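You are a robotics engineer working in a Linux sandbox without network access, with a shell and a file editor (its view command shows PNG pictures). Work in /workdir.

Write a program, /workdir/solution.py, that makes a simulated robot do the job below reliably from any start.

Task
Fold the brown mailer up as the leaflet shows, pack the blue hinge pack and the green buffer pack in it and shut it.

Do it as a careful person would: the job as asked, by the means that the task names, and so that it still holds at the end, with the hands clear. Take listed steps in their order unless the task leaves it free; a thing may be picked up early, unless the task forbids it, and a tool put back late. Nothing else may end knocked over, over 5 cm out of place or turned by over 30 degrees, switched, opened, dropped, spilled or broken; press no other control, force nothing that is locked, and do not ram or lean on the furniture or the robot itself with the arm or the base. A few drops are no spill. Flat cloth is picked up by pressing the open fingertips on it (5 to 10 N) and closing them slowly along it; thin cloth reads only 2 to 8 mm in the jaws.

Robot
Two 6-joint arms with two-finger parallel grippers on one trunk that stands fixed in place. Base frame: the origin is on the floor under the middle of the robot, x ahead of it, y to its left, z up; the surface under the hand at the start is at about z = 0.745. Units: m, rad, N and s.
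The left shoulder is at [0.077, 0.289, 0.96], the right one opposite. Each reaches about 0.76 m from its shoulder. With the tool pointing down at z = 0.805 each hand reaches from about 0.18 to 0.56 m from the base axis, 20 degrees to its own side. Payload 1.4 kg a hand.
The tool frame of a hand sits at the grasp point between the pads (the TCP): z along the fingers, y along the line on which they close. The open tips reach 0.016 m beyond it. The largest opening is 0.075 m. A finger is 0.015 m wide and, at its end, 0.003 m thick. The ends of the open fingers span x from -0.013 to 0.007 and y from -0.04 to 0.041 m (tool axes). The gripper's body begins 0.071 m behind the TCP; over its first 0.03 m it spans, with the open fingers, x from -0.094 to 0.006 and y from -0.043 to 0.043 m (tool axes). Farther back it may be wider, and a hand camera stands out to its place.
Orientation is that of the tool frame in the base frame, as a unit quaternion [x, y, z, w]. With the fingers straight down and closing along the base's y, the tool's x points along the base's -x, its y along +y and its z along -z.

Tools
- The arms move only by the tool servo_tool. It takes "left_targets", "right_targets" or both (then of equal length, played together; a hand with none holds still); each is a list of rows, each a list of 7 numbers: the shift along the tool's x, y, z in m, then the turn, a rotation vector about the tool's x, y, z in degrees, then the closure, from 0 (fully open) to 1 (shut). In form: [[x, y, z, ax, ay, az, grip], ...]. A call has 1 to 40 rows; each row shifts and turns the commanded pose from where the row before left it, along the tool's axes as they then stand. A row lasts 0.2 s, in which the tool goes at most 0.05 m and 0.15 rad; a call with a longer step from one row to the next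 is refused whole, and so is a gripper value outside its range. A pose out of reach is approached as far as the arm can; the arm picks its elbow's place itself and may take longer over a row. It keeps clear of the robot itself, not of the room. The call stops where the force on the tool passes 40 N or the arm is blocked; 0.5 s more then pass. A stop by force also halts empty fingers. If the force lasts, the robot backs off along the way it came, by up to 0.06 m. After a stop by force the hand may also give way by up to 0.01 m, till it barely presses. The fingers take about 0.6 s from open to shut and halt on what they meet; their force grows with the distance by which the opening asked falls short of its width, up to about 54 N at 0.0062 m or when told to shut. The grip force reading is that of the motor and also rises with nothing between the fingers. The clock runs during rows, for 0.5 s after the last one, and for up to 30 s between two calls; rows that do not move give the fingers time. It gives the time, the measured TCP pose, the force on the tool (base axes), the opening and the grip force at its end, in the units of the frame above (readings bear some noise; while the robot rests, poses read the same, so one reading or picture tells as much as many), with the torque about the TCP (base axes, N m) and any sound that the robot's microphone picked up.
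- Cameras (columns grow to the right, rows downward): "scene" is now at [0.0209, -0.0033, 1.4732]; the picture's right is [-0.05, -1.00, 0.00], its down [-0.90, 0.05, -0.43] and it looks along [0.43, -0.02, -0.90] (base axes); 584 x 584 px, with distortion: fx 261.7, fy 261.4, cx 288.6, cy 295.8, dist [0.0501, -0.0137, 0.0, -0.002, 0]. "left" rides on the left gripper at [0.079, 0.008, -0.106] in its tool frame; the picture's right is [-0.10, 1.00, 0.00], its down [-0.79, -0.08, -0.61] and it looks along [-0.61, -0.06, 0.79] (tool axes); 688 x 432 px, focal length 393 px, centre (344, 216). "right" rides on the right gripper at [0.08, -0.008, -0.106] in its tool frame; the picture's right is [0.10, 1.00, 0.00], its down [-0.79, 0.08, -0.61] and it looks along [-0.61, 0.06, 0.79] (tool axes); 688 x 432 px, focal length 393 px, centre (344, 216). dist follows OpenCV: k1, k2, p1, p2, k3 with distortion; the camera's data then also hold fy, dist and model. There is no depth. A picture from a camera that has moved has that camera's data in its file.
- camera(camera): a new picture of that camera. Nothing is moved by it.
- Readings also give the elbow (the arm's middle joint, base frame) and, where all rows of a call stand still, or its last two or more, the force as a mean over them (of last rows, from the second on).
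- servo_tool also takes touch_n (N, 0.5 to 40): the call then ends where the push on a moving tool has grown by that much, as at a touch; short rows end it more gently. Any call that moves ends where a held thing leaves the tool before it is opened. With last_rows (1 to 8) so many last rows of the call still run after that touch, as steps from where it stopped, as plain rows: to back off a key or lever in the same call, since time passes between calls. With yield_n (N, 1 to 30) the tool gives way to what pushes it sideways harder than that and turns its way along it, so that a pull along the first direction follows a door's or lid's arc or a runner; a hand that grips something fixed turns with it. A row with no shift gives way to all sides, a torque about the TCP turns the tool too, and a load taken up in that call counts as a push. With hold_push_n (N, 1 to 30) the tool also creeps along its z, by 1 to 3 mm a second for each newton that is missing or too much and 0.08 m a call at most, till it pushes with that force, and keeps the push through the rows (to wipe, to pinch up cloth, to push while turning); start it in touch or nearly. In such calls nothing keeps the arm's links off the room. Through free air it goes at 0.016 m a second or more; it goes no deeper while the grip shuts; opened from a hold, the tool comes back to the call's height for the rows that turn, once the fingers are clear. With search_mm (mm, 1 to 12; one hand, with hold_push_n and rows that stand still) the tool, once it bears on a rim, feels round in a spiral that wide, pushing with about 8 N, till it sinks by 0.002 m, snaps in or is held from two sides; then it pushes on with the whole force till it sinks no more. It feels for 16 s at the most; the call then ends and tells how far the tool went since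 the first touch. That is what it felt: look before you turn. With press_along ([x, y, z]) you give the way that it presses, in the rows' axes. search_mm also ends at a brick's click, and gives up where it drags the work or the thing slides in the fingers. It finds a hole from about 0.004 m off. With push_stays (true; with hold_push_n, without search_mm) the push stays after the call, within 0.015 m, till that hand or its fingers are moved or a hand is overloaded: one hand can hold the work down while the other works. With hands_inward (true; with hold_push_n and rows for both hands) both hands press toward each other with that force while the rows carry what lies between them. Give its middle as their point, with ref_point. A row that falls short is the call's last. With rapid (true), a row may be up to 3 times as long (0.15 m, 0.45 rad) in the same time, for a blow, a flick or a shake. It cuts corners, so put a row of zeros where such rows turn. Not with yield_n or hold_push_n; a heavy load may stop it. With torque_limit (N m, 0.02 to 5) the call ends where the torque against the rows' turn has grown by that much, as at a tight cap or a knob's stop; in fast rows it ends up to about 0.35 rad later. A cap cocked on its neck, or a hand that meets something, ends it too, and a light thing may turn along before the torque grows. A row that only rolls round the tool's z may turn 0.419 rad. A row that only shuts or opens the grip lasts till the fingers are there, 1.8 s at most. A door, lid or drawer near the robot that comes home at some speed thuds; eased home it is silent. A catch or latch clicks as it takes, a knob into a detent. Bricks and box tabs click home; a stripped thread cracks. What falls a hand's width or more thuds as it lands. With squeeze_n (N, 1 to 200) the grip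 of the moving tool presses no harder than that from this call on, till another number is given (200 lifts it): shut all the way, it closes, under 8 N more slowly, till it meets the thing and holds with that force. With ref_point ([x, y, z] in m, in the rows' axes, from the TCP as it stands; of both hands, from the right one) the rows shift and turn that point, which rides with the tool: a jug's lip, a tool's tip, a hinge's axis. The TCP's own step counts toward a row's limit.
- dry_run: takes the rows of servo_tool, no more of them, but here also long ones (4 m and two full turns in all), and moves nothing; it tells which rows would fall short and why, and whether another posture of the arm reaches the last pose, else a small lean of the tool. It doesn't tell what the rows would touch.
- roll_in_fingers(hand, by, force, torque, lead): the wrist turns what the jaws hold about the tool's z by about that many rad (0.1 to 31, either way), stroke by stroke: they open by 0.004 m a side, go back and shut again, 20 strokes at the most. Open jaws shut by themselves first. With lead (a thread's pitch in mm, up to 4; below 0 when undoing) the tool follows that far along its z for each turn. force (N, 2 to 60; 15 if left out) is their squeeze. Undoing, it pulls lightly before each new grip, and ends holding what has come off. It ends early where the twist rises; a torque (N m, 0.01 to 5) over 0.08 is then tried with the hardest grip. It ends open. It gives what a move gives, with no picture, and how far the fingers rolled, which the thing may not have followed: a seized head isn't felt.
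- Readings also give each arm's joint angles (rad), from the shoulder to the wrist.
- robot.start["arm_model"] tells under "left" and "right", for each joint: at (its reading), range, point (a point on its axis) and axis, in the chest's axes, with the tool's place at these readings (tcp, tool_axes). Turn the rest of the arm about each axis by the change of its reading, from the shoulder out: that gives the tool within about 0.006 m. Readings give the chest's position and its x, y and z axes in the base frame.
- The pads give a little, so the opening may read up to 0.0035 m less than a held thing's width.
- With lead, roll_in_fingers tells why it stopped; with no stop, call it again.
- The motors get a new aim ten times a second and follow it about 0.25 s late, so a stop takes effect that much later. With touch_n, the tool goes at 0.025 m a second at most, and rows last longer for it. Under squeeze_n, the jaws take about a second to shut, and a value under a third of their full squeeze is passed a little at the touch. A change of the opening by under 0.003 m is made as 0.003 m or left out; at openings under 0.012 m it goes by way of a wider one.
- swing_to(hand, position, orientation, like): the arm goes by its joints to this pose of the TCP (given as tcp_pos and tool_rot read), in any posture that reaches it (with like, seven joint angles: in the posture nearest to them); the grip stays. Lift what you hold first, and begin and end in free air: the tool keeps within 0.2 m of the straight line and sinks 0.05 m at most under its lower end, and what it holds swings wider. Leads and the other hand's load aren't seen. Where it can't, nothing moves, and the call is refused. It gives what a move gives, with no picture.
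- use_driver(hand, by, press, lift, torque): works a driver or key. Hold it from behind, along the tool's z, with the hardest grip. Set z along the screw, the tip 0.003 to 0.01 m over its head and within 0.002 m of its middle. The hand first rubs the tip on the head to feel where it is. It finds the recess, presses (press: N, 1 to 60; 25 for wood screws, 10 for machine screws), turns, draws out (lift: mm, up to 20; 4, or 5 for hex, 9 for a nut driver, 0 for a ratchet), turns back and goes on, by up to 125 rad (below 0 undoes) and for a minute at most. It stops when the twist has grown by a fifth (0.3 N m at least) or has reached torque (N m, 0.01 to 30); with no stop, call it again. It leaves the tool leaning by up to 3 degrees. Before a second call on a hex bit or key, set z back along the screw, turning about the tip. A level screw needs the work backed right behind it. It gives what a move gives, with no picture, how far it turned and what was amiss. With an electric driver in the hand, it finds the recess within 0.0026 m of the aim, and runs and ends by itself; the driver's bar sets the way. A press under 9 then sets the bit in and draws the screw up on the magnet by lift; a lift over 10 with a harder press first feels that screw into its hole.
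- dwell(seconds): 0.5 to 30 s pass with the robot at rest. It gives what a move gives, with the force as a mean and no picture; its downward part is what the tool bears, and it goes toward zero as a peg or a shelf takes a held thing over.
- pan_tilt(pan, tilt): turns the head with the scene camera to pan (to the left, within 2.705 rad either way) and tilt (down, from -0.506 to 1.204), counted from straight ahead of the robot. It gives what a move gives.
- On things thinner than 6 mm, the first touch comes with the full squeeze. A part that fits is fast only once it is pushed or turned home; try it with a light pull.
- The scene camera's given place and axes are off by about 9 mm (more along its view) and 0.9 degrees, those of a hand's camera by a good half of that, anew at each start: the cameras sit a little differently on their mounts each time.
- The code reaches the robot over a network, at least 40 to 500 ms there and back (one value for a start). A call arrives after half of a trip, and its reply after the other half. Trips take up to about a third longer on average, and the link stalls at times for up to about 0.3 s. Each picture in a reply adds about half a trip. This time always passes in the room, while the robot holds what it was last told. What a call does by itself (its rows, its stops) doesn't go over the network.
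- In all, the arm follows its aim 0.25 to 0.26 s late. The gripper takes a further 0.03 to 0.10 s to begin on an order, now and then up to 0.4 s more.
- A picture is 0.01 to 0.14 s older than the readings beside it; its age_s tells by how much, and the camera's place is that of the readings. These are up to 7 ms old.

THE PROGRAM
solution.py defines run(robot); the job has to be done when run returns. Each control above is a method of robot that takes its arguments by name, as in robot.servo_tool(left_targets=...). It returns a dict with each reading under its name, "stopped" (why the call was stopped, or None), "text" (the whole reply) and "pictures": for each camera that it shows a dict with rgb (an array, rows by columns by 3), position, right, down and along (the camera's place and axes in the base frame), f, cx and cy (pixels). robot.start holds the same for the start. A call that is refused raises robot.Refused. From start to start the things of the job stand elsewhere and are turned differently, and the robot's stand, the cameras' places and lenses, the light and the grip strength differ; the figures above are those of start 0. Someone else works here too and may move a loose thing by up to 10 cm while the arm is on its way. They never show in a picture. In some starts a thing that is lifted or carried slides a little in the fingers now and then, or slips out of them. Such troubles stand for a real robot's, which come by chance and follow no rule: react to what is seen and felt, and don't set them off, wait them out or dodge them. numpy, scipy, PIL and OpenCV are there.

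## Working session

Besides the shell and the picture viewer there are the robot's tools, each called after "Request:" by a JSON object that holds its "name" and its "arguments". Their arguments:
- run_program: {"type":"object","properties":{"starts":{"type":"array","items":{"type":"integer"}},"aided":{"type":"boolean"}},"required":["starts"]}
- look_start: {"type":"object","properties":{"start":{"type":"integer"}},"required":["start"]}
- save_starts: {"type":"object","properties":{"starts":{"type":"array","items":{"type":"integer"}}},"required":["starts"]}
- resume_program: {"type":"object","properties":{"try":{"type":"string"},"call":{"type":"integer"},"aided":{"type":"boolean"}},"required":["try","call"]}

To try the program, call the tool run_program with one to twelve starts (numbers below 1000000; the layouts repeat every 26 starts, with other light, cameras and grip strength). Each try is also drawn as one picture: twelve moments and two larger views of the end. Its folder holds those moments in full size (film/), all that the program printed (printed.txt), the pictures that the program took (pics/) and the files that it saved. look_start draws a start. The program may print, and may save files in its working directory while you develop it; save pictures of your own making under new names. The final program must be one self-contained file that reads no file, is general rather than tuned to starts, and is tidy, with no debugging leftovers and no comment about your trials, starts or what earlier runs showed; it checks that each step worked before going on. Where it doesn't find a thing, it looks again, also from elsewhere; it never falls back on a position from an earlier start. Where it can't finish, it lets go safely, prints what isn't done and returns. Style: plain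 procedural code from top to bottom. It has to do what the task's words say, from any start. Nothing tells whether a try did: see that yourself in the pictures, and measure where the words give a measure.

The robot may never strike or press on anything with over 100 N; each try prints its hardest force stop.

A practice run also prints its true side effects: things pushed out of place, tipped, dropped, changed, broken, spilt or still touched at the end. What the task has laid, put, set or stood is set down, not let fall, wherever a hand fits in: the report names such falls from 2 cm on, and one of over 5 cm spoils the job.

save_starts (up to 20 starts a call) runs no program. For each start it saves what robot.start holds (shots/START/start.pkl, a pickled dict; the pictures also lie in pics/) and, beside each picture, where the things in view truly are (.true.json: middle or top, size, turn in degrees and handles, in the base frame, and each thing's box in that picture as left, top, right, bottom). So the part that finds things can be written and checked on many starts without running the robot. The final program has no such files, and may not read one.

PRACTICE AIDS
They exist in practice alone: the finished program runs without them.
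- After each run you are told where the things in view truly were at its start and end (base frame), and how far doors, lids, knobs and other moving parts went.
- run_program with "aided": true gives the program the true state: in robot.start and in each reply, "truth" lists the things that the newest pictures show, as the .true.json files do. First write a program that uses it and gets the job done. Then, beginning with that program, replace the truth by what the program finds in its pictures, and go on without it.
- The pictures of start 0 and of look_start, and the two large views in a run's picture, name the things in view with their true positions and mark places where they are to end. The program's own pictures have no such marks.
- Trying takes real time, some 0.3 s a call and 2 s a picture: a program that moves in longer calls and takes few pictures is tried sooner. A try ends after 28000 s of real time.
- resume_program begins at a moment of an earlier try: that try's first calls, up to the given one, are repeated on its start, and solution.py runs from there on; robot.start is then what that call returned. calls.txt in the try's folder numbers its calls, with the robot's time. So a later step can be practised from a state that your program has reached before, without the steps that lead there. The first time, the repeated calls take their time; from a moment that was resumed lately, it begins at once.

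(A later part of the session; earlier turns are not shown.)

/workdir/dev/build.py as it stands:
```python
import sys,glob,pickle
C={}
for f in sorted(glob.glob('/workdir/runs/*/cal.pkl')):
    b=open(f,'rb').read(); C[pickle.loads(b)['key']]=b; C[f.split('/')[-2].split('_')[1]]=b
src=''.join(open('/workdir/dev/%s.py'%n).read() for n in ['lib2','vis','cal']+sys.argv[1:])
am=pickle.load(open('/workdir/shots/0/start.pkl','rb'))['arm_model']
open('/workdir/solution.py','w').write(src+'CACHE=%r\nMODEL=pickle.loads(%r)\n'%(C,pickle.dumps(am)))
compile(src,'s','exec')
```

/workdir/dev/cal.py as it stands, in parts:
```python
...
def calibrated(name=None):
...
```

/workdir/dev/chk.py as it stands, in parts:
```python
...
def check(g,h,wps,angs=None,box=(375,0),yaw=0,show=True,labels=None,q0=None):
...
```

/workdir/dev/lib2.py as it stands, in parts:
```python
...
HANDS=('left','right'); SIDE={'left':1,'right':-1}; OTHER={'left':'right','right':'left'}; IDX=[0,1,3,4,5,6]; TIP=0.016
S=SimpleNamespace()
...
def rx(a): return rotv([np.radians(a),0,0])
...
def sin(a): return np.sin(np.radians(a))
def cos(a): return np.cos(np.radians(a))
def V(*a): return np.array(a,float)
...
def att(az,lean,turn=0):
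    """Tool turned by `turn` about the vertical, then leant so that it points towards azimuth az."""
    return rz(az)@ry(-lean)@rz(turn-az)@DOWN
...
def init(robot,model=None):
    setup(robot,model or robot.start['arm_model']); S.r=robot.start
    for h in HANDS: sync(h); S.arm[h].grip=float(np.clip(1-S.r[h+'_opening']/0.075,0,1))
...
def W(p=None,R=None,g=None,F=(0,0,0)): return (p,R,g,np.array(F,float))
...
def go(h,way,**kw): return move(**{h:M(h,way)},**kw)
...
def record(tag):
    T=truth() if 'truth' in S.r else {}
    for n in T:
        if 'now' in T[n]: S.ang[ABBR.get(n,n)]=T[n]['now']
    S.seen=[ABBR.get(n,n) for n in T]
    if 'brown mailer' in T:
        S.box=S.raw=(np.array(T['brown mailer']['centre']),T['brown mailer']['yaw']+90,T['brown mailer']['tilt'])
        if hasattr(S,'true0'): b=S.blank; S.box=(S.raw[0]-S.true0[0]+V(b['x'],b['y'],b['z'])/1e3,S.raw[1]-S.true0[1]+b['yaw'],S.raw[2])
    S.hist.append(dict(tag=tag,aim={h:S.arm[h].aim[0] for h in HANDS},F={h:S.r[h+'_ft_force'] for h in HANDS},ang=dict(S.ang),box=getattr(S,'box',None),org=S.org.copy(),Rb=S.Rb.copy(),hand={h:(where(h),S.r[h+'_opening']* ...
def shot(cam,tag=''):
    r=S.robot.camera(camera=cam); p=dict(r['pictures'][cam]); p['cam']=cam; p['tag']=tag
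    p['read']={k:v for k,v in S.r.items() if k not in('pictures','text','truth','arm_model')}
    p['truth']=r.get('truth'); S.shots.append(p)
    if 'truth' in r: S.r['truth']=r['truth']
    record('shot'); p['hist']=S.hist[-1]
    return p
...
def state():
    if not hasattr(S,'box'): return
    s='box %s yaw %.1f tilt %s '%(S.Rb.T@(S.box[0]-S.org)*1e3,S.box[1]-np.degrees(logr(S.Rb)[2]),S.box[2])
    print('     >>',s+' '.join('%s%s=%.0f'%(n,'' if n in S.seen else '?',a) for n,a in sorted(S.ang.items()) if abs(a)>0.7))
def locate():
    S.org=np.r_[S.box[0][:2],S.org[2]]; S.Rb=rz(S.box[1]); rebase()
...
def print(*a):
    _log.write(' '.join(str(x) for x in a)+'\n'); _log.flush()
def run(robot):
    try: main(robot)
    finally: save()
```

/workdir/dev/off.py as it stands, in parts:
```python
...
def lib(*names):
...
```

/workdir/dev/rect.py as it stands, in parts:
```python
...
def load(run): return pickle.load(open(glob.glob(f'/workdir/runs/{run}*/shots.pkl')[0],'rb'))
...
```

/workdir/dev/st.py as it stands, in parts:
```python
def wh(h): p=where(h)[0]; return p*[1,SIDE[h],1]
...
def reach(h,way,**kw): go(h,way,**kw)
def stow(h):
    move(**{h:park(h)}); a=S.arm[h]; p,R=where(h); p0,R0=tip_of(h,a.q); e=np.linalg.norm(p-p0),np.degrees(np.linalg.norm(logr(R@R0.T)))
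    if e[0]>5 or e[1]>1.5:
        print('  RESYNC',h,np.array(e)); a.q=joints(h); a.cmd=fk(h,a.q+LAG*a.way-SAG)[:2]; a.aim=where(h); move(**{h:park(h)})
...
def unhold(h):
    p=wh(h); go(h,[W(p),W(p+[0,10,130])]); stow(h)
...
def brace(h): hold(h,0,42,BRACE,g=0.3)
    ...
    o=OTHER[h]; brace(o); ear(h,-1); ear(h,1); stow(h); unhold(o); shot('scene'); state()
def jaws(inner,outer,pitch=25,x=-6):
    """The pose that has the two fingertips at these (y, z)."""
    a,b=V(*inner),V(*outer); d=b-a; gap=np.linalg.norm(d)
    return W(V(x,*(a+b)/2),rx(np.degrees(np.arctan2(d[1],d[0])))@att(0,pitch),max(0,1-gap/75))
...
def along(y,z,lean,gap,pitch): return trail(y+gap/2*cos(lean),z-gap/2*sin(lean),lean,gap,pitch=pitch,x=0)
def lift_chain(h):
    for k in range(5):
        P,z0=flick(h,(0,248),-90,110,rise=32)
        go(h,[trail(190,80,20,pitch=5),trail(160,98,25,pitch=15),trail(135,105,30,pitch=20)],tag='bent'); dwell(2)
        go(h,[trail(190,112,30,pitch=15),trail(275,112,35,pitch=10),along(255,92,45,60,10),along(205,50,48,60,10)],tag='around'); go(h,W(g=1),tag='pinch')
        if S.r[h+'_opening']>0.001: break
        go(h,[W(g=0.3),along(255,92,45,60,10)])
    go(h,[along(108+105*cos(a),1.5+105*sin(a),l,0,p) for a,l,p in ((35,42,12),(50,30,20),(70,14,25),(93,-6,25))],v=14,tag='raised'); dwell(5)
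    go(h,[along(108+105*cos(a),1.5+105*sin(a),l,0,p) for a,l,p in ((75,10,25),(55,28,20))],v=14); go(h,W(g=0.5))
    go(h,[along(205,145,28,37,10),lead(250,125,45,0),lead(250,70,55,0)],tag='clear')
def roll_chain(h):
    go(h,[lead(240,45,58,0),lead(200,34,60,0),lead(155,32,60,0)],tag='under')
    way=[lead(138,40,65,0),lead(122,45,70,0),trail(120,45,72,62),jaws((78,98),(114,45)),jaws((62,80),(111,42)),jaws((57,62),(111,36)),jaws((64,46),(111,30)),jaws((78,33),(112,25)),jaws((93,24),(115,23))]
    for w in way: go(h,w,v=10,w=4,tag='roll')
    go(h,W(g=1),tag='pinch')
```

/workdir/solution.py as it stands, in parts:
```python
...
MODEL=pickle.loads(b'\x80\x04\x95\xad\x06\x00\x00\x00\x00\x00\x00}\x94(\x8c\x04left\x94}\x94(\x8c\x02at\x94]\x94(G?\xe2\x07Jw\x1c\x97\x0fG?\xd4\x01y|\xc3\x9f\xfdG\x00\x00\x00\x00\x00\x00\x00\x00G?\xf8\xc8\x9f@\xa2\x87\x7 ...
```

View /tmp/m.png

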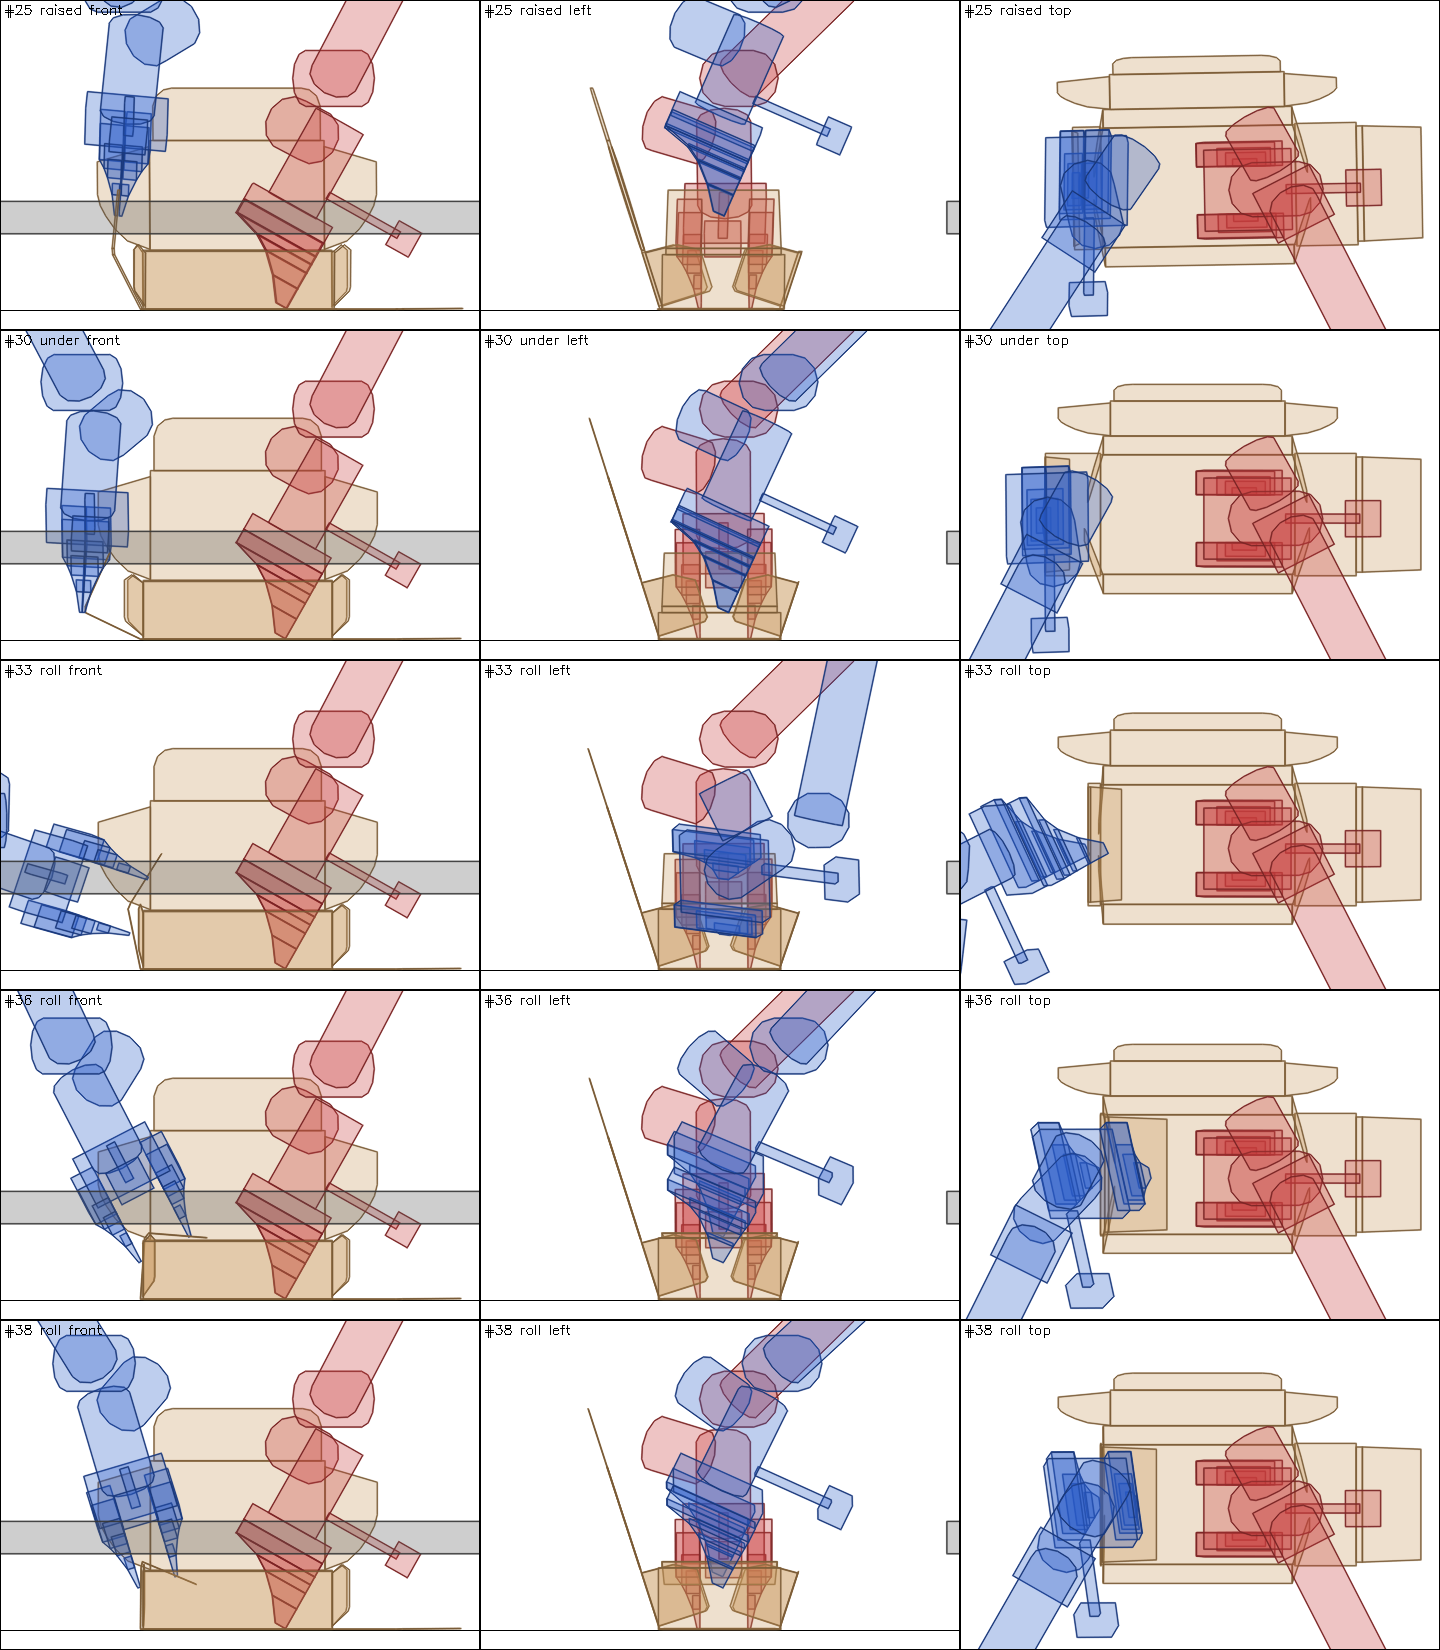

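```bash
cd /workdir; cat dev/off.py; cat dev/plan.py; sed -n 100,160p runs/033_start2/calls.txt | cut -c1-90 | tr '\n' ';' ; python3 - <<'E'
import sys; sys.path.insert(0,'dev')
import off,chk,numpy as np
g=off.lib('lib2','vis','cal','st'); W=g['W']; att=g['att']
ang=dict(F=88,B=88,lfe=72,lbe=72,rfe=72,rbe=72)
for box in ((408,-75),(408,0),(408,125)):
  for turn in (90,):
    for lean in (40,50):
      print(box,turn,lean); chk.check(g,'left',[W((0,200,170),att(-90,20,45),0),W((0,85,110),att(-90,lean,turn),0),W((0,85,70),att(-90,lean,turn),0.4)],[ang]*3,box=box)
E
```

```text
# offline: exec the library with a perfect robot
import pickle,os,sys,numpy as np
os.chdir('/tmp')
def lib(*names):
    g={}
    exec(''.join(open('/workdir/dev/%s.py'%n).read() for n in names),g); g['print']=print
    st=pickle.load(open('/workdir/shots/0/start.pkl','rb'))
    class Mock:
        start=st
        def servo_tool(s,**kw):
            r=dict(g['S'].r); r['text']=''; r['stopped']=None
            for h in g['HANDS']:
                a=g['S'].arm[h]; r[h+'_joint angles']=np.insert(a.q,2,0); r[h+'_opening']=0.075*(1-a.grip)
                for row in kw.get(h+'_targets',[]):
                    if np.linalg.norm(row[:3])>.05 or np.linalg.norm(row[3:6])>8.5: print('LONG ROW',h,np.round(row,3))
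            return r
        def dwell(s,seconds): return s.servo_tool()
    g['init'](Mock()); g['S'].verbose=False
    return g
import sys; sys.path.insert(0,'/workdir/dev')
import numpy as np, off, viz, chk, itertools
PN=['tip','f1','f2','f3','f4']*2+['rail','motor','mnt','cam']
def cloud(angs):
    P=[];N=[]
    for a in angs:
        for n,p in chk.placed(a).items(): P.append(p[::2]); N+=[n]*len(p[::2])
    return np.vstack(P),np.array(N)
def gaps(p,R,H,P):
    Q=(P-p)@R; k=(Q[:,2]<25)&(np.abs(Q[:,1])<95)&(np.abs(Q[:,0])<125); Q=Q[k]
    D=np.array([(Q@E[:,:3].T+E[:,3]).max(1) for E in H])-1.5
    return D,k
def score(p,R,H,G,P,N,work,free=('tip','f1')):
    D,k=gaps(p,R,H,P); n=N[k]; w=np.isin(n,work)
    for i,x in enumerate(PN):
        if x in free: D[i,w]=99
        if x=='tip': D[i]=99
        if x=='f1': D[i]+=6
    i,j=np.unravel_index(D.argmin(),D.shape); best=(D[i,j],n[j]+':'+PN[i])
    B=np.vstack(G[2:5]+G[7:])@R.T+p; z=(B[:,2]-np.where(np.abs(B[:,1])>255,21,3)).min()
    return min(best,(z,'table'))
def search(g,steps,grid,boxes,op=0,top=3,maxturn=35):
    """steps: (label,p,angs,work). Best smooth orientation path."""
    S=g['S']; H=chk.hulls(op); G=viz.gripper(op); Rs=[g['att'](*o) for o in grid]; T=[]
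    for lab,p,angs,work in steps:
        P,N=cloud(angs); row=[]
        for R in Rs:
            s=score(p,R,H,G,P,N,work)
            if s[0]>-2:
                for b in boxes:
                    S.org=np.array([*b,745])/1e3; S.Rb=np.eye(3); q,e=g['solve']('left',p,R,g['QMID'].copy())
                    if e[0]>1 or e[1]>1.5: s=(-9,'ik'); break
            row.append(s)
        T.append(row)
    Q=np.array([g['Rot'].from_matrix(R).as_quat() for R in Rs]); A=np.degrees(2*np.arccos(np.clip(np.abs(Q@Q.T),0,1)))
    C=np.array([[np.maximum(0,14-s[0])**2 for s in row] for row in T]); V=C[0]; back=[]
    for c in C[1:]:
        M=V[:,None]+np.where(A<maxturn,A*0.3,1e6); back.append(M.argmin(0)); V=M.min(0)+c
    i=V.argmin(); path=[i]
    for b in back[::-1]: i=b[i]; path.append(i)
    for (lab,p,_,_),row,i in zip(steps,T,path[::-1]): print(lab,p.round(),grid[i],'%.0f %s'%row[i],'| best',[(grid[j],round(row[j][0])) for j in np.argsort([-r[0] for r in row])[:top]])
100 290.4 s servo_tool;101 293.0 s dwell;102 296.2 s servo_tool;103 297.4 s servo_tool;104 301.7 s servo_tool;105 307.3 s dwell;106 309.1 s servo_tool;107 310.3 s servo_tool;108 314.1 s servo_tool;109 316.1 s servo_tool;110 317.1 s servo_tool;111 318.2 s servo_tool;112 322.5 s servo_tool;113 324.6 s servo_tool;114 326.4 s servo_tool;115 327.8 s servo_tool;116 328.9 s servo_tool;117 330.0 s servo_tool;118 331.2 s servo_tool;119 336.0 s servo_tool;120 336.1 s camera;121 337.4 s servo_tool;122 339.4 s servo_tool;123 343.2 s servo_tool;124 343.3 s camera;(408, -75) 90 40
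0 [  0. 200. 170.] err 0 0 q [12. 26. 89. 61. 70. 58.] z fing 159 body 214 plate 176 {}
1 [  0.  85. 110.] err 0 1 q [ 22.  30. 110.  23.  53. 116.] z fing 100 body 113 plate 184 {'lW': '3f3'}
2 [ 0. 85. 70.] err 0 1 q [ 22.  36. 112.  15.  53. 116.] z fing 60 body 73 plate 189 {'lfe': '4tip', 'lbe': '4tip', 'lW': '11f3'}
(408, -75) 90 50
0 [  0. 200. 170.] err 0 0 q [12. 26. 89. 61. 70. 58.] z fing 159 body 214 plate 176 {}
1 [  0.  85. 110.] err 0 1 q [ 19.  33. 114.  13.  43. 116.] z fing 80 body 91 plate 184 {'lW': '3f3'}
2 [ 0. 85. 70.] err 0 1 q [ 19.  40. 115.   6.  43. 116.] z fing 40 body 51 plate 183 {'lfe': '0tip', 'lbe': '0tip', 'lI': '8f3', 'lW': '11f3'}
(408, 0) 90 40
0 [  0. 200. 170.] err 0 0 q [ 1. 25. 90. 64. 70. 46.] z fing 159 body 214 plate 176 {}
1 [  0.  85. 110.] err 0 0 q [ 10.  28. 114.  30.  51. 104.] z fing 100 body 113 plate 184 {'lW': '3f3'}
2 [ 0. 85. 70.] err 0 0 q [ 10.  34. 116.  22.  51. 104.] z fing 60 body 73 plate 198 {'lfe': '4tip', 'lbe': '4tip', 'lW': '11f3'}
(408, 0) 90 50
0 [  0. 200. 170.] err 0 0 q [ 1. 25. 90. 64. 70. 46.] z fing 159 body 214 plate 176 {}
1 [  0.  85. 110.] err 0 0 q [  8.  31. 116.  24.  41. 102.] z fing 80 body 91 plate 184 {'lW': '3f3'}
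2 [ 0. 85. 70.] err 0 0 q [  8.  38. 117.  16.  41. 102.] z fing 40 body 51 plate 187 {'lfe': '0tip', 'lbe': '0tip', 'lI': '8f3', 'lW': '11f3'}
(408, 125) 90 40
0 [  0. 200. 170.] err 0 0 q [-17.  31.  82.  74.  71.  27.] z fing 159 body 214 plate 176 {}
1 [  0.  85. 110.] err 0 0 q [-10.  31. 108.  49.  51.  77.] z fing 100 body 113 plate 184 {'lW': '3f3'}
2 [ 0. 85. 70.] err 0 0 q [-10.  37. 110.  42.  51.  77.] z fing 60 body 73 plate 198 {'lfe': '4tip', 'lbe': '4tip', 'lW': '11f3'}
(408, 125) 90 50
0 [  0. 200. 170.] err 0 0 q [-17.  31.  82.  74.  71.  27.] z fing 159 body 214 plate 176 {}
1 [  0.  85. 110.] err 0 0 q [-13.  37. 106.  52.  42.  71.] z fing 80 body 91 plate 184 {'lW': '3f3'}
2 [ 0. 85. 70.] err 0 0 q [-13.  43. 107.  45.  42.  71.] z fing 40 body 51 plate 176 {'lfe': '0tip', 'lbe': '0tip', 'lI': '8f3', 'lW': '11f3'}
```

```bash
cd /workdir; python3 - <<'E'
s=open('dev/st.py').read()
a=s.index('def jaws('); b=s.index('def lift_chain')
s=s[:a]+'''def along(y,z,lean,gap,pitch=25,x=-6): return W(V(x,y,z),rx(-lean)@att(0,pitch),max(0,1-gap/75))
def jaws(inner,outer,**kw):
    """The pose that has the two fingertips at these (y, z)."""
    a,b=V(*inner),V(*outer); d=b-a
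    return along(*(a+b)/2,-np.degrees(np.arctan2(d[1],d[0])),np.linalg.norm(d),**kw)
def trail(y,z,lean,gap=75,**kw): return along(y-gap/2*cos(lean),z+gap/2*sin(lean),lean,gap,**kw)
def lead(y,z,lean,gap=75,**kw): return along(y+gap/2*cos(lean),z-gap/2*sin(lean),lean,gap,**kw)
def clamp(h):
    R=att(-90,50,90); reach(h,[W((0,200,170),att(-90,20,45),0),W((0,92,100),R)]); go(h,[W((0,92,76)),W((0,92,73),F=(0,0,-5))],v=4,tag='on ears')
    go(h,W((0,92,70),g=0.55,F=(0,0,-14)),v=1,tag='clamped')
def unclamp(h):
    p=wh(h); go(h,[W(p),W(p+[0,10,40]),W((0,200,170),att(-90,20,45))]); stow(h)
'''+s[b:]
open('dev/st.py','w').write(s)
E
cat > dev/e14.py <<'E'
def main(robot):
    init(robot,MODEL); calibrated('start2'); shot('scene'); locate(); state()
    go('left',W(wh('left')+[0,40,60])); stow('left'); unhold('right'); shot('scene'); state(); locate()
    clamp('right'); shot('scene'); state(); go('left',lead(280,80,55,0))
    roll_chain('left'); shot('scene'); go('left',W(g=0.6),tag='open'); go('left',W(wh('left')+[-10,0,90]),tag='up'); stow('left'); unclamp('right'); shot('scene'); state()
E
python3 dev/build.py st e14
```

```text
(no output)
```

Request:
{"name": "resume_program", "arguments": {"try": "033_start2", "call": 108, "aided": true}}

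```text
start 2: the program ran to its end; ended at 366 s after 30 calls; force stops 0; side effects: none; picture: runs/034_start2/film.png
truly, at the start (base frame, m): brown mailer middle [0.375, -0.025, 0.746], turned -90.0 degrees; blue hinge pack middle [0.44, 0.312, 0.755], turned 83.0 degrees; brown mailer inside top [0.379, -0.025, 0.748], turned -90.0 degrees; green buffer pack middle [0.389, -0.379, 0.754], turned -79.0 degrees; brown mailer left front ear middle [0.276, 0.11, 0.746], turned to -0.0 degrees (shut 90.0, open 0.0); brown mailer right front ear middle [0.276, -0.16, 0.746], turned to -0.0 degrees (shut 90.0, open 0.0); brown mailer front wall middle [0.275, -0.025, 0.746], turned to 0.0 degrees (shut 90.0, open 0.0); brown mailer left outer wall middle [0.375, 0.117, 0.746], turned to 0.0 degrees (shut 90.0, open 0.0); brown mailer right outer wall middle [0.375, -0.167, 0.746], turned to 0.0 degrees (shut 90.0, open 0.0); brown mailer right wall top middle [0.375, -0.205, 0.746], turned to 0.0 degrees (shut 90.0, open 0.0); brown mailer left wall top middle [0.375, 0.155, 0.746], turned to 0.0 degrees (shut 90.0, open 0.0); brown mailer right inner wall middle [0.375, -0.242, 0.746], turned to 0.0 degrees (shut 90.0, open 0.0); brown mailer left inner wall middle [0.375, 0.192, 0.746], turned to 0.0 degrees (shut 90.0, open 0.0); brown mailer right back ear middle [0.474, -0.16, 0.746], turned to 0.0 degrees (shut 90.0, open 0.0); brown mailer left back ear middle [0.474, 0.11, 0.746], turned to 0.0 degrees (shut 90.0, open 0.0); brown mailer back wall middle [0.476, -0.025, 0.746], turned to -0.0 degrees (shut 90.0, open 0.0)
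truly, at the end (base frame, m): brown mailer middle [0.398, -0.066, 0.746], turned -89.0 degrees; blue hinge pack middle [0.439, 0.317, 0.755], turned 82.0 degrees; brown mailer inside top [0.402, -0.066, 0.748], turned -89.0 degrees; green buffer pack middle [0.389, -0.379, 0.754], turned -79.0 degrees; brown mailer right inner wall middle [0.401, -0.282, 0.747], turned to 0.2 degrees (shut 90.0, open 0.0); brown mailer right wall top middle [0.4, -0.246, 0.747], turned to 0.3 degrees (shut 90.0, open 0.0); brown mailer right front ear middle [0.356, -0.181, 0.783], turned to 71.6 degrees (shut 90.0, open 0.0); brown mailer right lid wing middle [0.484, -0.187, 0.879], turned to 0.0 degrees (shut 90.0, open 0.0); brown mailer right outer wall middle [0.4, -0.208, 0.747], turned to 0.3 degrees (shut 90.0, open 0.0); brown mailer right back ear middle [0.442, -0.178, 0.783], turned to 74.6 degrees (shut 90.0, open 0.0); brown mailer left inner wall middle [0.396, 0.101, 0.834], turned to 9.7 degrees (shut 90.0, open 0.0); brown mailer left wall top middle [0.396, 0.091, 0.799], turned to 17.5 degrees (shut 90.0, open 0.0); brown mailer front wall middle [0.326, -0.067, 0.78], turned to 80.7 degrees (shut 90.0, open 0.0); brown mailer left outer wall middle [0.397, 0.066, 0.771], turned to 46.8 degrees (shut 90.0, open 0.0); brown mailer left front ear middle [0.354, 0.045, 0.784], turned to 78.3 degrees (shut 90.0, open 0.0); brown mailer left lid wing middle [0.481, 0.058, 0.879], turned to 0.0 degrees (shut 90.0, open 0.0)
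truly, parts that move: brown mailer left front ear turns from 90 (shut) to 0 (open) degrees: -0 at the start, -0 to 90.1 on the way, 78.3 at the end; brown mailer right front ear turns from 90 (shut) to 0 (open) degrees: -0 at the start, -0 to 106.3 on the way, 71.6 at the end; brown mailer front wall turns from 90 (shut) to 0 (open) degrees: 0 at the start, 0 to 83.9 on the way, 80.7 at the end; brown mailer left outer wall turns from 90 (shut) to 0 (open) degrees: 0 at the start, 0 to 90.4 on the way, 46.8 at the end; brown mailer right outer wall turns from 90 (shut) to 0 (open) degrees: 0 at the start, 0 to 11.6 on the way, 0.3 at the end; brown mailer right wall top turns from 90 (shut) to 0 (open) degrees: 0 at the start, 0 to 0.3 on the way, 0.3 at the end; brown mailer left wall top turns from 90 (shut) to 0 (open) degrees: 0 at the start, -0.2 to 33 on the way, 17.5 at the end; brown mailer right inner wall turns from 90 (shut) to 0 (open) degrees: 0 at the start, 0 to 0.2 on the way, 0.2 at the end
```

```bash
cd /workdir; dev/l.sh
```

```text
== /workdir/runs/034_start2
 RESYNC right [17.2 10.5] | box=-4 -5 0 0 0
#9 on ears t=333 r at [-1 -93 73] err [-1 -1 -0] 1 F [-3 -2 8] op 73 | box=0 0 1 0 0
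#10 clamped t=334 r at [-1 -96 62] err [-1 -4 -8] 3 F [-1 -2 16] op 33 | B=88 F=83 lbe=78 rbe=72 rfe=70
#13 under t=340 l at [-7 169 25] err [-1 14 -7] 3 F [0 10 5] op 0 | box=1 -2 0 -1 0 lO=25
#14 roll t=341 l at [-4 144 31] err [2 6 -9] 3 F [0 2 1] op 0 | B=86 F=81 box=4 -9 2 -2 1 lO=35 lbe=80 lfe=73 rbe=84 rfe=79
#15 roll t=342 l at [-6 128 34] err [0 6 -11] 2 F [0 2 1] op 0 | lO=51 lbe=84 lfe=80
#16 roll t=343 l at [-5 116 66] err [1 5 -9] 2 F [0 2 -3] op 62 | box=4 -12 22 -2 12 lO=71 lbe=87 lfe=85 rO=12 rbe=97 rfe=90
#17 roll t=345 l at [0 106 68] err [6 10 -3] 2 F [-1 4 0] op 62 | box=4 -11 21 -2 11 lO=90 lbe=90 lfe=90
#18 roll t=346 l at [7 115 50] err [13 28 -12] 7 F [2 6 -0] op 62 | box=5 -18 9 -3 5 rO=5 rbe=99
#19 roll t=348 l at [-8 107 37] err [-2 23 -12] 5 F [-4 8 5] op 59 | box=-3 -30 0 2 0 rO=0 rbe=108 rfe=102
#20 roll t=349 l at [-5 102 32] err [1 14 -6] 3 F [-2 4 2] op 49 | B=88 F=83 box=-3 -33 0 2 0 rbe=112 rfe=105
#21 roll t=350 l at [-6 100 24] err [0 5 -5] 1 F [-2 2 1] op 35
#22 roll t=351 l at [-6 107 20] err [0 3 -3] 1 F [-1 2 1] op 22 | lO=88
#23 pinch t=352 l at [-6 107 20] err [0 3 -3] 1 F [0 1 1] op 0 | lO=85
#25 open t=353 l at [-6 108 19] err [0 4 -4] 1 F [-2 4 2] op 30 | lO=90 lT=20
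#26 up t=355 l at [-17 112 105] err [0 4 -4] 1 F [1 1 -1] op 30 | lO=71 lbe=88 lfe=86 | B=82 F=81 lO=47 lT=18 lbe=80 lfe=78 rbe=75 rfe=72
```

```bash
cd /workdir; python3 dev/viz.py last 10 13 15 18
```

```text
(no output)
```

View /tmp/m.png

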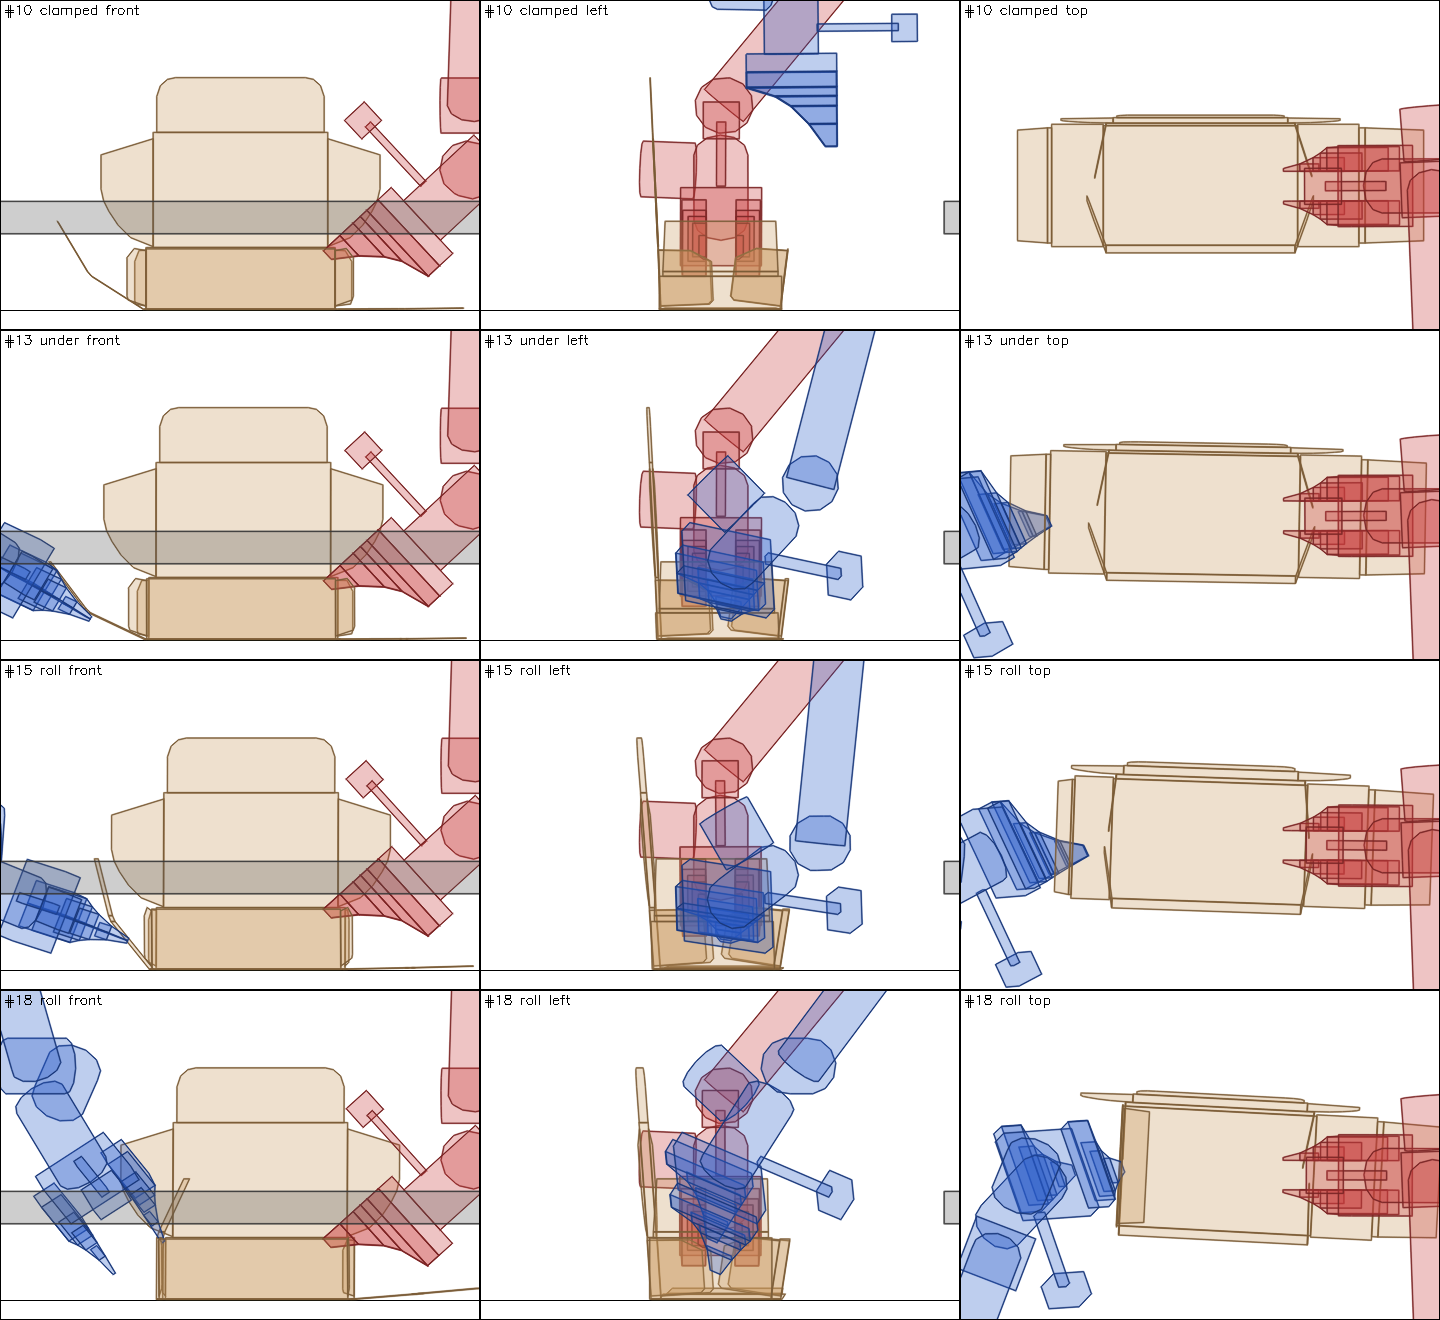

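```bash
cd /workdir; python3 - <<'E'
s=open('dev/st.py').read()
a=s.index('def roll_chain(')
s=s[:a]+'''def on_chain(O,d,s=37): return 108+68*cos(O)+s*cos(O+d)+3*sin(O+d),1.5+68*sin(O)+s*sin(O+d)-3*cos(O+d)
def roll_chain(h):
    go(h,[lead(270,50,52,0),lead(262,18,52,0),lead(235,25,54,0),lead(*on_chain(20,15),56,0)],tag='under')
    way=[lead(*on_chain(40,20),58,20),lead(*on_chain(60,22),60,45),lead(*on_chain(80,25),62,62),jaws((86,99),(116,45)),jaws((70,80),(111,42)),jaws((66,62),(111,36)),jaws((70,46),(111,30)),jaws((80,35),(112,25)),jaws((93,26),(115,23))]
    for w in way: go(h,w,v=10,w=4,tag='roll')
    go(h,W(g=1),tag='pinch')
'''
open('dev/st.py','w').write(s)
E
cat > dev/e14.py <<'E'
def main(robot):
    init(robot,MODEL); calibrated('start2'); shot('scene'); locate(); state()
    go('right',W(g=0.4)); unclamp('right'); stow('left'); shot('scene'); state(); locate(); brace('right')
    go('left',lead(280,80,52,0))
    roll_chain('left'); shot('scene'); go('left',W(g=0.6),tag='open'); go('left',W(wh('left')+[-10,0,90]),tag='up'); stow('left'); unhold('right'); shot('scene'); state()
E
sed -i 's/if e\[0\]>5 or e\[1\]>1.5:/if e[0]>3 or e[1]>1:/' dev/st.py
python3 dev/build.py st e14; sed -n 108,125p runs/034_start2/calls.txt | tr '\n' ';'
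```

```text
108 314.1 s servo_tool;109 314.2 s camera;110 315.7 s servo_tool;111 318.1 s servo_tool;112 320.1 s servo_tool;113 324.6 s servo_tool;114 326.0 s servo_tool;115 326.1 s camera;116 331.0 s servo_tool;117 333.2 s servo_tool;118 334.4 s servo_tool;119 334.5 s camera;120 337.6 s servo_tool;121 339.8 s servo_tool;122 340.8 s servo_tool;123 341.8 s servo_tool;124 343.2 s servo_tool;125 344.9 s servo_tool;
```

Request:
{"name": "resume_program", "arguments": {"try": "034_start2", "call": 119, "aided": true}}

```text
start 2: the program ran to its end; ended at 387 s after 29 calls; force stops 0; side effects: none; picture: runs/035_start2/film.png
truly, at the start (base frame, m): brown mailer middle [0.375, -0.025, 0.746], turned -90.0 degrees; blue hinge pack middle [0.44, 0.312, 0.755], turned 83.0 degrees; brown mailer inside top [0.379, -0.025, 0.748], turned -90.0 degrees; green buffer pack middle [0.389, -0.379, 0.754], turned -79.0 degrees; brown mailer left front ear middle [0.276, 0.11, 0.746], turned to -0.0 degrees (shut 90.0, open 0.0); brown mailer right front ear middle [0.276, -0.16, 0.746], turned to -0.0 degrees (shut 90.0, open 0.0); brown mailer front wall middle [0.275, -0.025, 0.746], turned to 0.0 degrees (shut 90.0, open 0.0); brown mailer left outer wall middle [0.375, 0.117, 0.746], turned to 0.0 degrees (shut 90.0, open 0.0); brown mailer right outer wall middle [0.375, -0.167, 0.746], turned to 0.0 degrees (shut 90.0, open 0.0); brown mailer right wall top middle [0.375, -0.205, 0.746], turned to 0.0 degrees (shut 90.0, open 0.0); brown mailer left wall top middle [0.375, 0.155, 0.746], turned to 0.0 degrees (shut 90.0, open 0.0); brown mailer right inner wall middle [0.375, -0.242, 0.746], turned to 0.0 degrees (shut 90.0, open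 0.0); brown mailer left inner wall middle [0.375, 0.192, 0.746], turned to 0.0 degrees (shut 90.0, open 0.0); brown mailer right back ear middle [0.474, -0.16, 0.746], turned to 0.0 degrees (shut 90.0, open 0.0); brown mailer left back ear middle [0.474, 0.11, 0.746], turned to 0.0 degrees (shut 90.0, open 0.0); brown mailer back wall middle [0.476, -0.025, 0.746], turned to -0.0 degrees (shut 90.0, open 0.0)
truly, at the end (base frame, m): brown mailer middle [0.399, -0.034, 0.746], turned -91.0 degrees; blue hinge pack middle [0.439, 0.317, 0.755], turned 82.0 degrees; brown mailer inside top [0.403, -0.034, 0.748], turned -91.0 degrees; green buffer pack middle [0.389, -0.379, 0.754], turned -79.0 degrees; brown mailer right inner wall middle [0.395, -0.251, 0.747], turned to 0.2 degrees (shut 90.0, open 0.0); brown mailer right wall top middle [0.396, -0.214, 0.747], turned to 0.3 degrees (shut 90.0, open 0.0); brown mailer right front ear middle [0.346, -0.154, 0.785], turned to 56.9 degrees (shut 90.0, open 0.0); brown mailer right outer wall middle [0.397, -0.176, 0.747], turned to 0.2 degrees (shut 90.0, open 0.0); brown mailer left wall top middle [0.403, 0.12, 0.802], turned to 20.4 degrees (shut 90.0, open 0.0); brown mailer right lid wing middle [0.498, -0.159, 0.876], turned to 0.0 degrees (shut 90.0, open 0.0); brown mailer right back ear middle [0.446, -0.154, 0.785], turned to 62.5 degrees (shut 90.0, open 0.0); brown mailer left inner wall middle [0.402, 0.099, 0.83], turned to 60.6 degrees (shut 90.0, open 0.0); brown mailer left front ear middle [0.355, 0.08, 0.786], turned to 74.6 degrees (shut 90.0, open 0.0); brown mailer left outer wall middle [0.402, 0.096, 0.773], turned to 49.6 degrees (shut 90.0, open 0.0); brown mailer left lid wing middle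 [0.503, 0.087, 0.876], turned to 0.0 degrees (shut 90.0, open 0.0); brown mailer left back ear middle [0.449, 0.078, 0.786], turned to 74.9 degrees (shut 90.0, open 0.0)
truly, parts that move: brown mailer left front ear turns from 90 (shut) to 0 (open) degrees: -0 at the start, -0 to 104.3 on the way, 74.6 at the end; brown mailer right front ear turns from 90 (shut) to 0 (open) degrees: -0 at the start, -0 to 71.5 on the way, 56.9 at the end; brown mailer front wall turns from 90 (shut) to 0 (open) degrees: 0 at the start, 0 to 82.8 on the way, 74.6 at the end; brown mailer left outer wall turns from 90 (shut) to 0 (open) degrees: 0 at the start, 0 to 94.3 on the way, 49.6 at the end; brown mailer right outer wall turns from 90 (shut) to 0 (open) degrees: 0 at the start, 0 to 0.3 on the way, 0.2 at the end; brown mailer right wall top turns from 90 (shut) to 0 (open) degrees: 0 at the start, 0 to 0.3 on the way, 0.3 at the end; brown mailer left wall top turns from 90 (shut) to 0 (open) degrees: 0 at the start, 0 to 42.2 on the way, 20.4 at the end; brown mailer right inner wall turns from 90 (shut) to 0 (open) degrees: 0 at the start, 0 to 0.2 on the way, 0.2 at the end
```

```bash
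cd /workdir; dev/l.sh
```

```text
== /workdir/runs/035_start2
 RESYNC right [15.7 12.3] | B=83 F=78 box=-1 -1 0 -1 0 lI=9 lO=25 lT=17 lbe=73 rbe=62 rfe=57
#11 under t=357 l at [-8 206 43] err [-2 2 -0] 0 F [2 2 -1] op 0 | box=0 0 0 -0 0
#12 roll t=358 l at [-8 190 67] err [-2 4 -1] 1 F [1 0 -0] op 20 | B=80 lO=38
#13 roll t=360 l at [-7 165 77] err [-1 4 -0] 0 F [3 2 -2] op 45 | B=76 F=73 box=-0 1 0 -0 0 lI=11 lO=55 lT=22 lbe=78 lfe=76
#14 roll t=361 l at [-8 133 75] err [-2 5 -2] 1 F [0 2 0] op 62 | B=74 lI=13 lO=73 lT=25 lbe=84 lfe=84
#15 roll t=362 l at [-8 104 72] err [-2 3 0] 1 F [-1 2 1] op 62 | lI=15 lO=89 lbe=90 lfe=90
#16 roll t=364 l at [-7 91 67] err [-1 1 6] 1 F [-2 2 1] op 55 | lI=23 lO=94 lT=42 lbe=106 lfe=104
#17 roll t=366 l at [-4 86 61] err [2 -2 12] 2 F [-3 4 4] op 52 | lI=51 lT=38 lbe=104
#18 roll t=367 l at [-3 89 57] err [3 -1 19] 3 F [-6 7 10] op 43 | box=0 0 0 -0 0 lI=86 lO=92 lT=22 lbe=96 lfe=95
#19 roll t=368 l at [-3 92 56] err [3 -4 26] 3 F [-8 10 18] op 37 | lI=102 lT=13 lbe=92 lfe=92
#20 roll t=370 l at [-4 93 56] err [2 -11 31] 5 F [-9 11 20] op 33 | lI=108 lO=90 lbe=90 lfe=90
#21 pinch t=371 l at [-3 94 56] err [3 -10 32] 4 F [-8 8 22] op 33
#23 open t=372 l at [-3 94 56] err [3 -10 32] 4 F [-7 7 22] op 33
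 STOP stopped in row 4 (left hand): the held thing left the tool; the commanded pose is now the measured one
#24 up t=374 l at [-10 100 96] err [0 0 0] 0 F [0 0 -0] op 29 | F=75 box=-0 1 0 -0 0 lI=68 lO=68 lT=21 lbe=83 lfe=82
 RESYNC right [17.5 10.] | box=-1 -0 0 1 0 lI=61 lO=50 lbe=75 lfe=75
```

```bash
cd /workdir; python3 - <<'E'
s=open('dev/lib2.py').read()
s=s.replace("S.hist.append(dict(tag=tag,","S.hist.append(dict(tag=tag,t=S.r['time_s'],arm={h:pickle.dumps(vars(S.arm[h])) for h in HANDS},extra=pickle.dumps({k:getattr(S,k) for k in ('blank','scene','true0','box','raw','m') if hasattr(S,k)}),")
s=s.replace("def run(robot):","""def resume(robot):
    init(robot,MODEL); H=pickle.loads(RESUME); assert abs(H['t']-robot.start['time_s'])<0.5,(H['t'],robot.start['time_s'])
    for h in HANDS: vars(S.arm[h]).update(pickle.loads(H['arm'][h]))
    vars(S).update(pickle.loads(H['extra'])); S.org,S.Rb,S.ang=H['org'],H['Rb'],H['ang']; S.verbose=False; record('resume'); state()
def run(robot):""")
open('dev/lib2.py','w').write(s)
s=open('dev/build.py').read()
s=s.replace("src=''.join","""RES=None
for a in [a for a in sys.argv if a[0]=='@']:
    sys.argv.remove(a); n,i=a[1:].split('#'); d=glob.glob('/workdir/runs/%s_*'%n)[0]; H=pickle.load(open(d+'/shots.pkl','rb'))['hist'][int(i)]; RES=pickle.dumps(H)
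    L=[l.split() for l in open(d+'/calls.txt') if l[0].isdigit()]; c=min(L,key=lambda l:abs(float(l[1])-H['t'])+(l[3]=='camera')*0.04); print('resume',d.split('/')[-1],'call',c,H['t'],H['tag'])
src=''.join""").replace("'CACHE=%r\\nMODEL=pickle.loads(%r)\\n'%(C,pickle.dumps(am))","'CACHE=%r\\nMODEL=pickle.loads(%r)\\nRESUME=%r\\n'%(C,pickle.dumps(am),RES)")
open('dev/build.py','w').write(s)
s=open('dev/st.py').read()
a=s.index('def roll_chain(')
s=s[:a]+'''def roll_up(h):
    go(h,[lead(270,50,52,0),lead(262,18,52,0),lead(235,25,54,0),lead(*on_chain(20,15),56,0)],tag='under')
    go(h,[lead(*on_chain(40,20),58,20),lead(*on_chain(60,22),60,45),lead(*on_chain(80,25),62,62),jaws((86,99),(116,45)),jaws((70,82),(111,42)),jaws((67,72),(111,39))],v=10,w=4,tag='level')
def roll_down(h):
    for w in [jaws((66,62),(111,36)),jaws((70,46),(111,30)),jaws((80,35),(112,25)),jaws((93,26),(115,23))]: go(h,w,v=10,w=4,tag='roll')
    go(h,W(g=1),tag='pinch')
'''
s=s.replace("go(h,W((0,92,70),g=0.55,F=(0,0,-14)),v=1,tag='clamped')","go(h,[W((0,92,72),F=(0,0,-12)),W((0,92,68),g=0.68,F=(0,0,-20))],v=0.7,tag='clamped')")
open('dev/st.py','w').write(s)
E
cat > dev/e14.py <<'E'
def main(robot):
    init(robot,MODEL); calibrated('start2'); shot('scene'); locate(); state()
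    go('left',W(wh('left')+[0,40,60])); stow('left'); unhold('right'); shot('scene'); state(); locate(); brace('right')
    go('left',lead(280,80,52,0)); roll_up('left'); unhold('right'); shot('scene'); state(); clamp('right'); shot('scene'); state()
    roll_down('left'); shot('scene'); go('left',W(g=0.6),tag='open'); go('left',W(wh('left')+[-10,0,90]),tag='up'); stow('left'); unclamp('right'); shot('scene'); state()
E
python3 dev/build.py st e14
```

```text
(no output)
```

Request:
{"name": "resume_program", "arguments": {"try": "033_start2", "call": 108, "aided": true}}

```text
start 2: the program ran to its end; ended at 382 s after 33 calls; force stops 0; side effects: none; picture: runs/036_start2/film.png
truly, at the start (base frame, m): brown mailer middle [0.375, -0.025, 0.746], turned -90.0 degrees; blue hinge pack middle [0.44, 0.312, 0.755], turned 83.0 degrees; brown mailer inside top [0.379, -0.025, 0.748], turned -90.0 degrees; green buffer pack middle [0.389, -0.379, 0.754], turned -79.0 degrees; brown mailer left front ear middle [0.276, 0.11, 0.746], turned to -0.0 degrees (shut 90.0, open 0.0); brown mailer right front ear middle [0.276, -0.16, 0.746], turned to -0.0 degrees (shut 90.0, open 0.0); brown mailer front wall middle [0.275, -0.025, 0.746], turned to 0.0 degrees (shut 90.0, open 0.0); brown mailer left outer wall middle [0.375, 0.117, 0.746], turned to 0.0 degrees (shut 90.0, open 0.0); brown mailer right outer wall middle [0.375, -0.167, 0.746], turned to 0.0 degrees (shut 90.0, open 0.0); brown mailer right wall top middle [0.375, -0.205, 0.746], turned to 0.0 degrees (shut 90.0, open 0.0); brown mailer left wall top middle [0.375, 0.155, 0.746], turned to 0.0 degrees (shut 90.0, open 0.0); brown mailer right inner wall middle [0.375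, -0.242, 0.746], turned to 0.0 degrees (shut 90.0, open 0.0); brown mailer left inner wall middle [0.375, 0.192, 0.746], turned to 0.0 degrees (shut 90.0, open 0.0); brown mailer right back ear middle [0.474, -0.16, 0.746], turned to 0.0 degrees (shut 90.0, open 0.0); brown mailer left back ear middle [0.474, 0.11, 0.746], turned to 0.0 degrees (shut 90.0, open 0.0); brown mailer back wall middle [0.476, -0.025, 0.746], turned to -0.0 degrees (shut 90.0, open 0.0)
truly, at the end (base frame, m): brown mailer middle [0.403, -0.036, 0.746], turned -91.0 degrees; blue hinge pack middle [0.439, 0.317, 0.755], turned 82.0 degrees; brown mailer inside top [0.407, -0.036, 0.748], turned -91.0 degrees; green buffer pack middle [0.389, -0.379, 0.754], turned -79.0 degrees; brown mailer right inner wall middle [0.399, -0.253, 0.748], turned to 0.2 degrees (shut 90.0, open 0.0); brown mailer right wall top middle [0.4, -0.216, 0.747], turned to 0.3 degrees (shut 90.0, open 0.0); brown mailer right front ear middle [0.356, -0.152, 0.783], turned to 66.6 degrees (shut 90.0, open 0.0); brown mailer right outer wall middle [0.4, -0.179, 0.747], turned to 0.4 degrees (shut 90.0, open 0.0); brown mailer right lid wing middle [0.486, -0.16, 0.879], turned to 0.0 degrees (shut 90.0, open 0.0); brown mailer left wall top middle [0.406, 0.114, 0.804], turned to 34.7 degrees (shut 90.0, open 0.0); brown mailer right back ear middle [0.444, -0.153, 0.783], turned to 67.7 degrees (shut 90.0, open 0.0); brown mailer left inner wall middle [0.405, 0.086, 0.826], turned to 59.3 degrees (shut 90.0, open 0.0); brown mailer left outer wall middle [0.405, 0.093, 0.773], turned to 52.0 degrees (shut 90.0, open 0.0); brown mailer left front ear middle [0.362, 0.074, 0.784], turned to 80.2 degrees (shut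 90.0, open 0.0); brown mailer left lid wing middle [0.491, 0.085, 0.879], turned to -1.4 degrees (shut 90.0, open 0.0); brown mailer left back ear middle [0.446, 0.072, 0.783], turned to 81.4 degrees (shut 90.0, open 0.0)
truly, parts that move: brown mailer left front ear turns from 90 (shut) to 0 (open) degrees: -0 at the start, -0 to 104.9 on the way, 80.2 at the end; brown mailer right front ear turns from 90 (shut) to 0 (open) degrees: -0 at the start, -0 to 71.5 on the way, 66.6 at the end; brown mailer front wall turns from 90 (shut) to 0 (open) degrees: 0 at the start, 0 to 87.1 on the way, 80.8 at the end; brown mailer left outer wall turns from 90 (shut) to 0 (open) degrees: 0 at the start, 0 to 94.6 on the way, 52 at the end; brown mailer right outer wall turns from 90 (shut) to 0 (open) degrees: 0 at the start, 0 to 0.6 on the way, 0.4 at the end; brown mailer right wall top turns from 90 (shut) to 0 (open) degrees: 0 at the start, 0 to 0.3 on the way, 0.3 at the end; brown mailer left wall top turns from 90 (shut) to 0 (open) degrees: 0 at the start, 0 to 67 on the way, 34.7 at the end; brown mailer right inner wall turns from 90 (shut) to 0 (open) degrees: 0 at the start, 0 to 0.2 on the way, 0.2 at the end
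```

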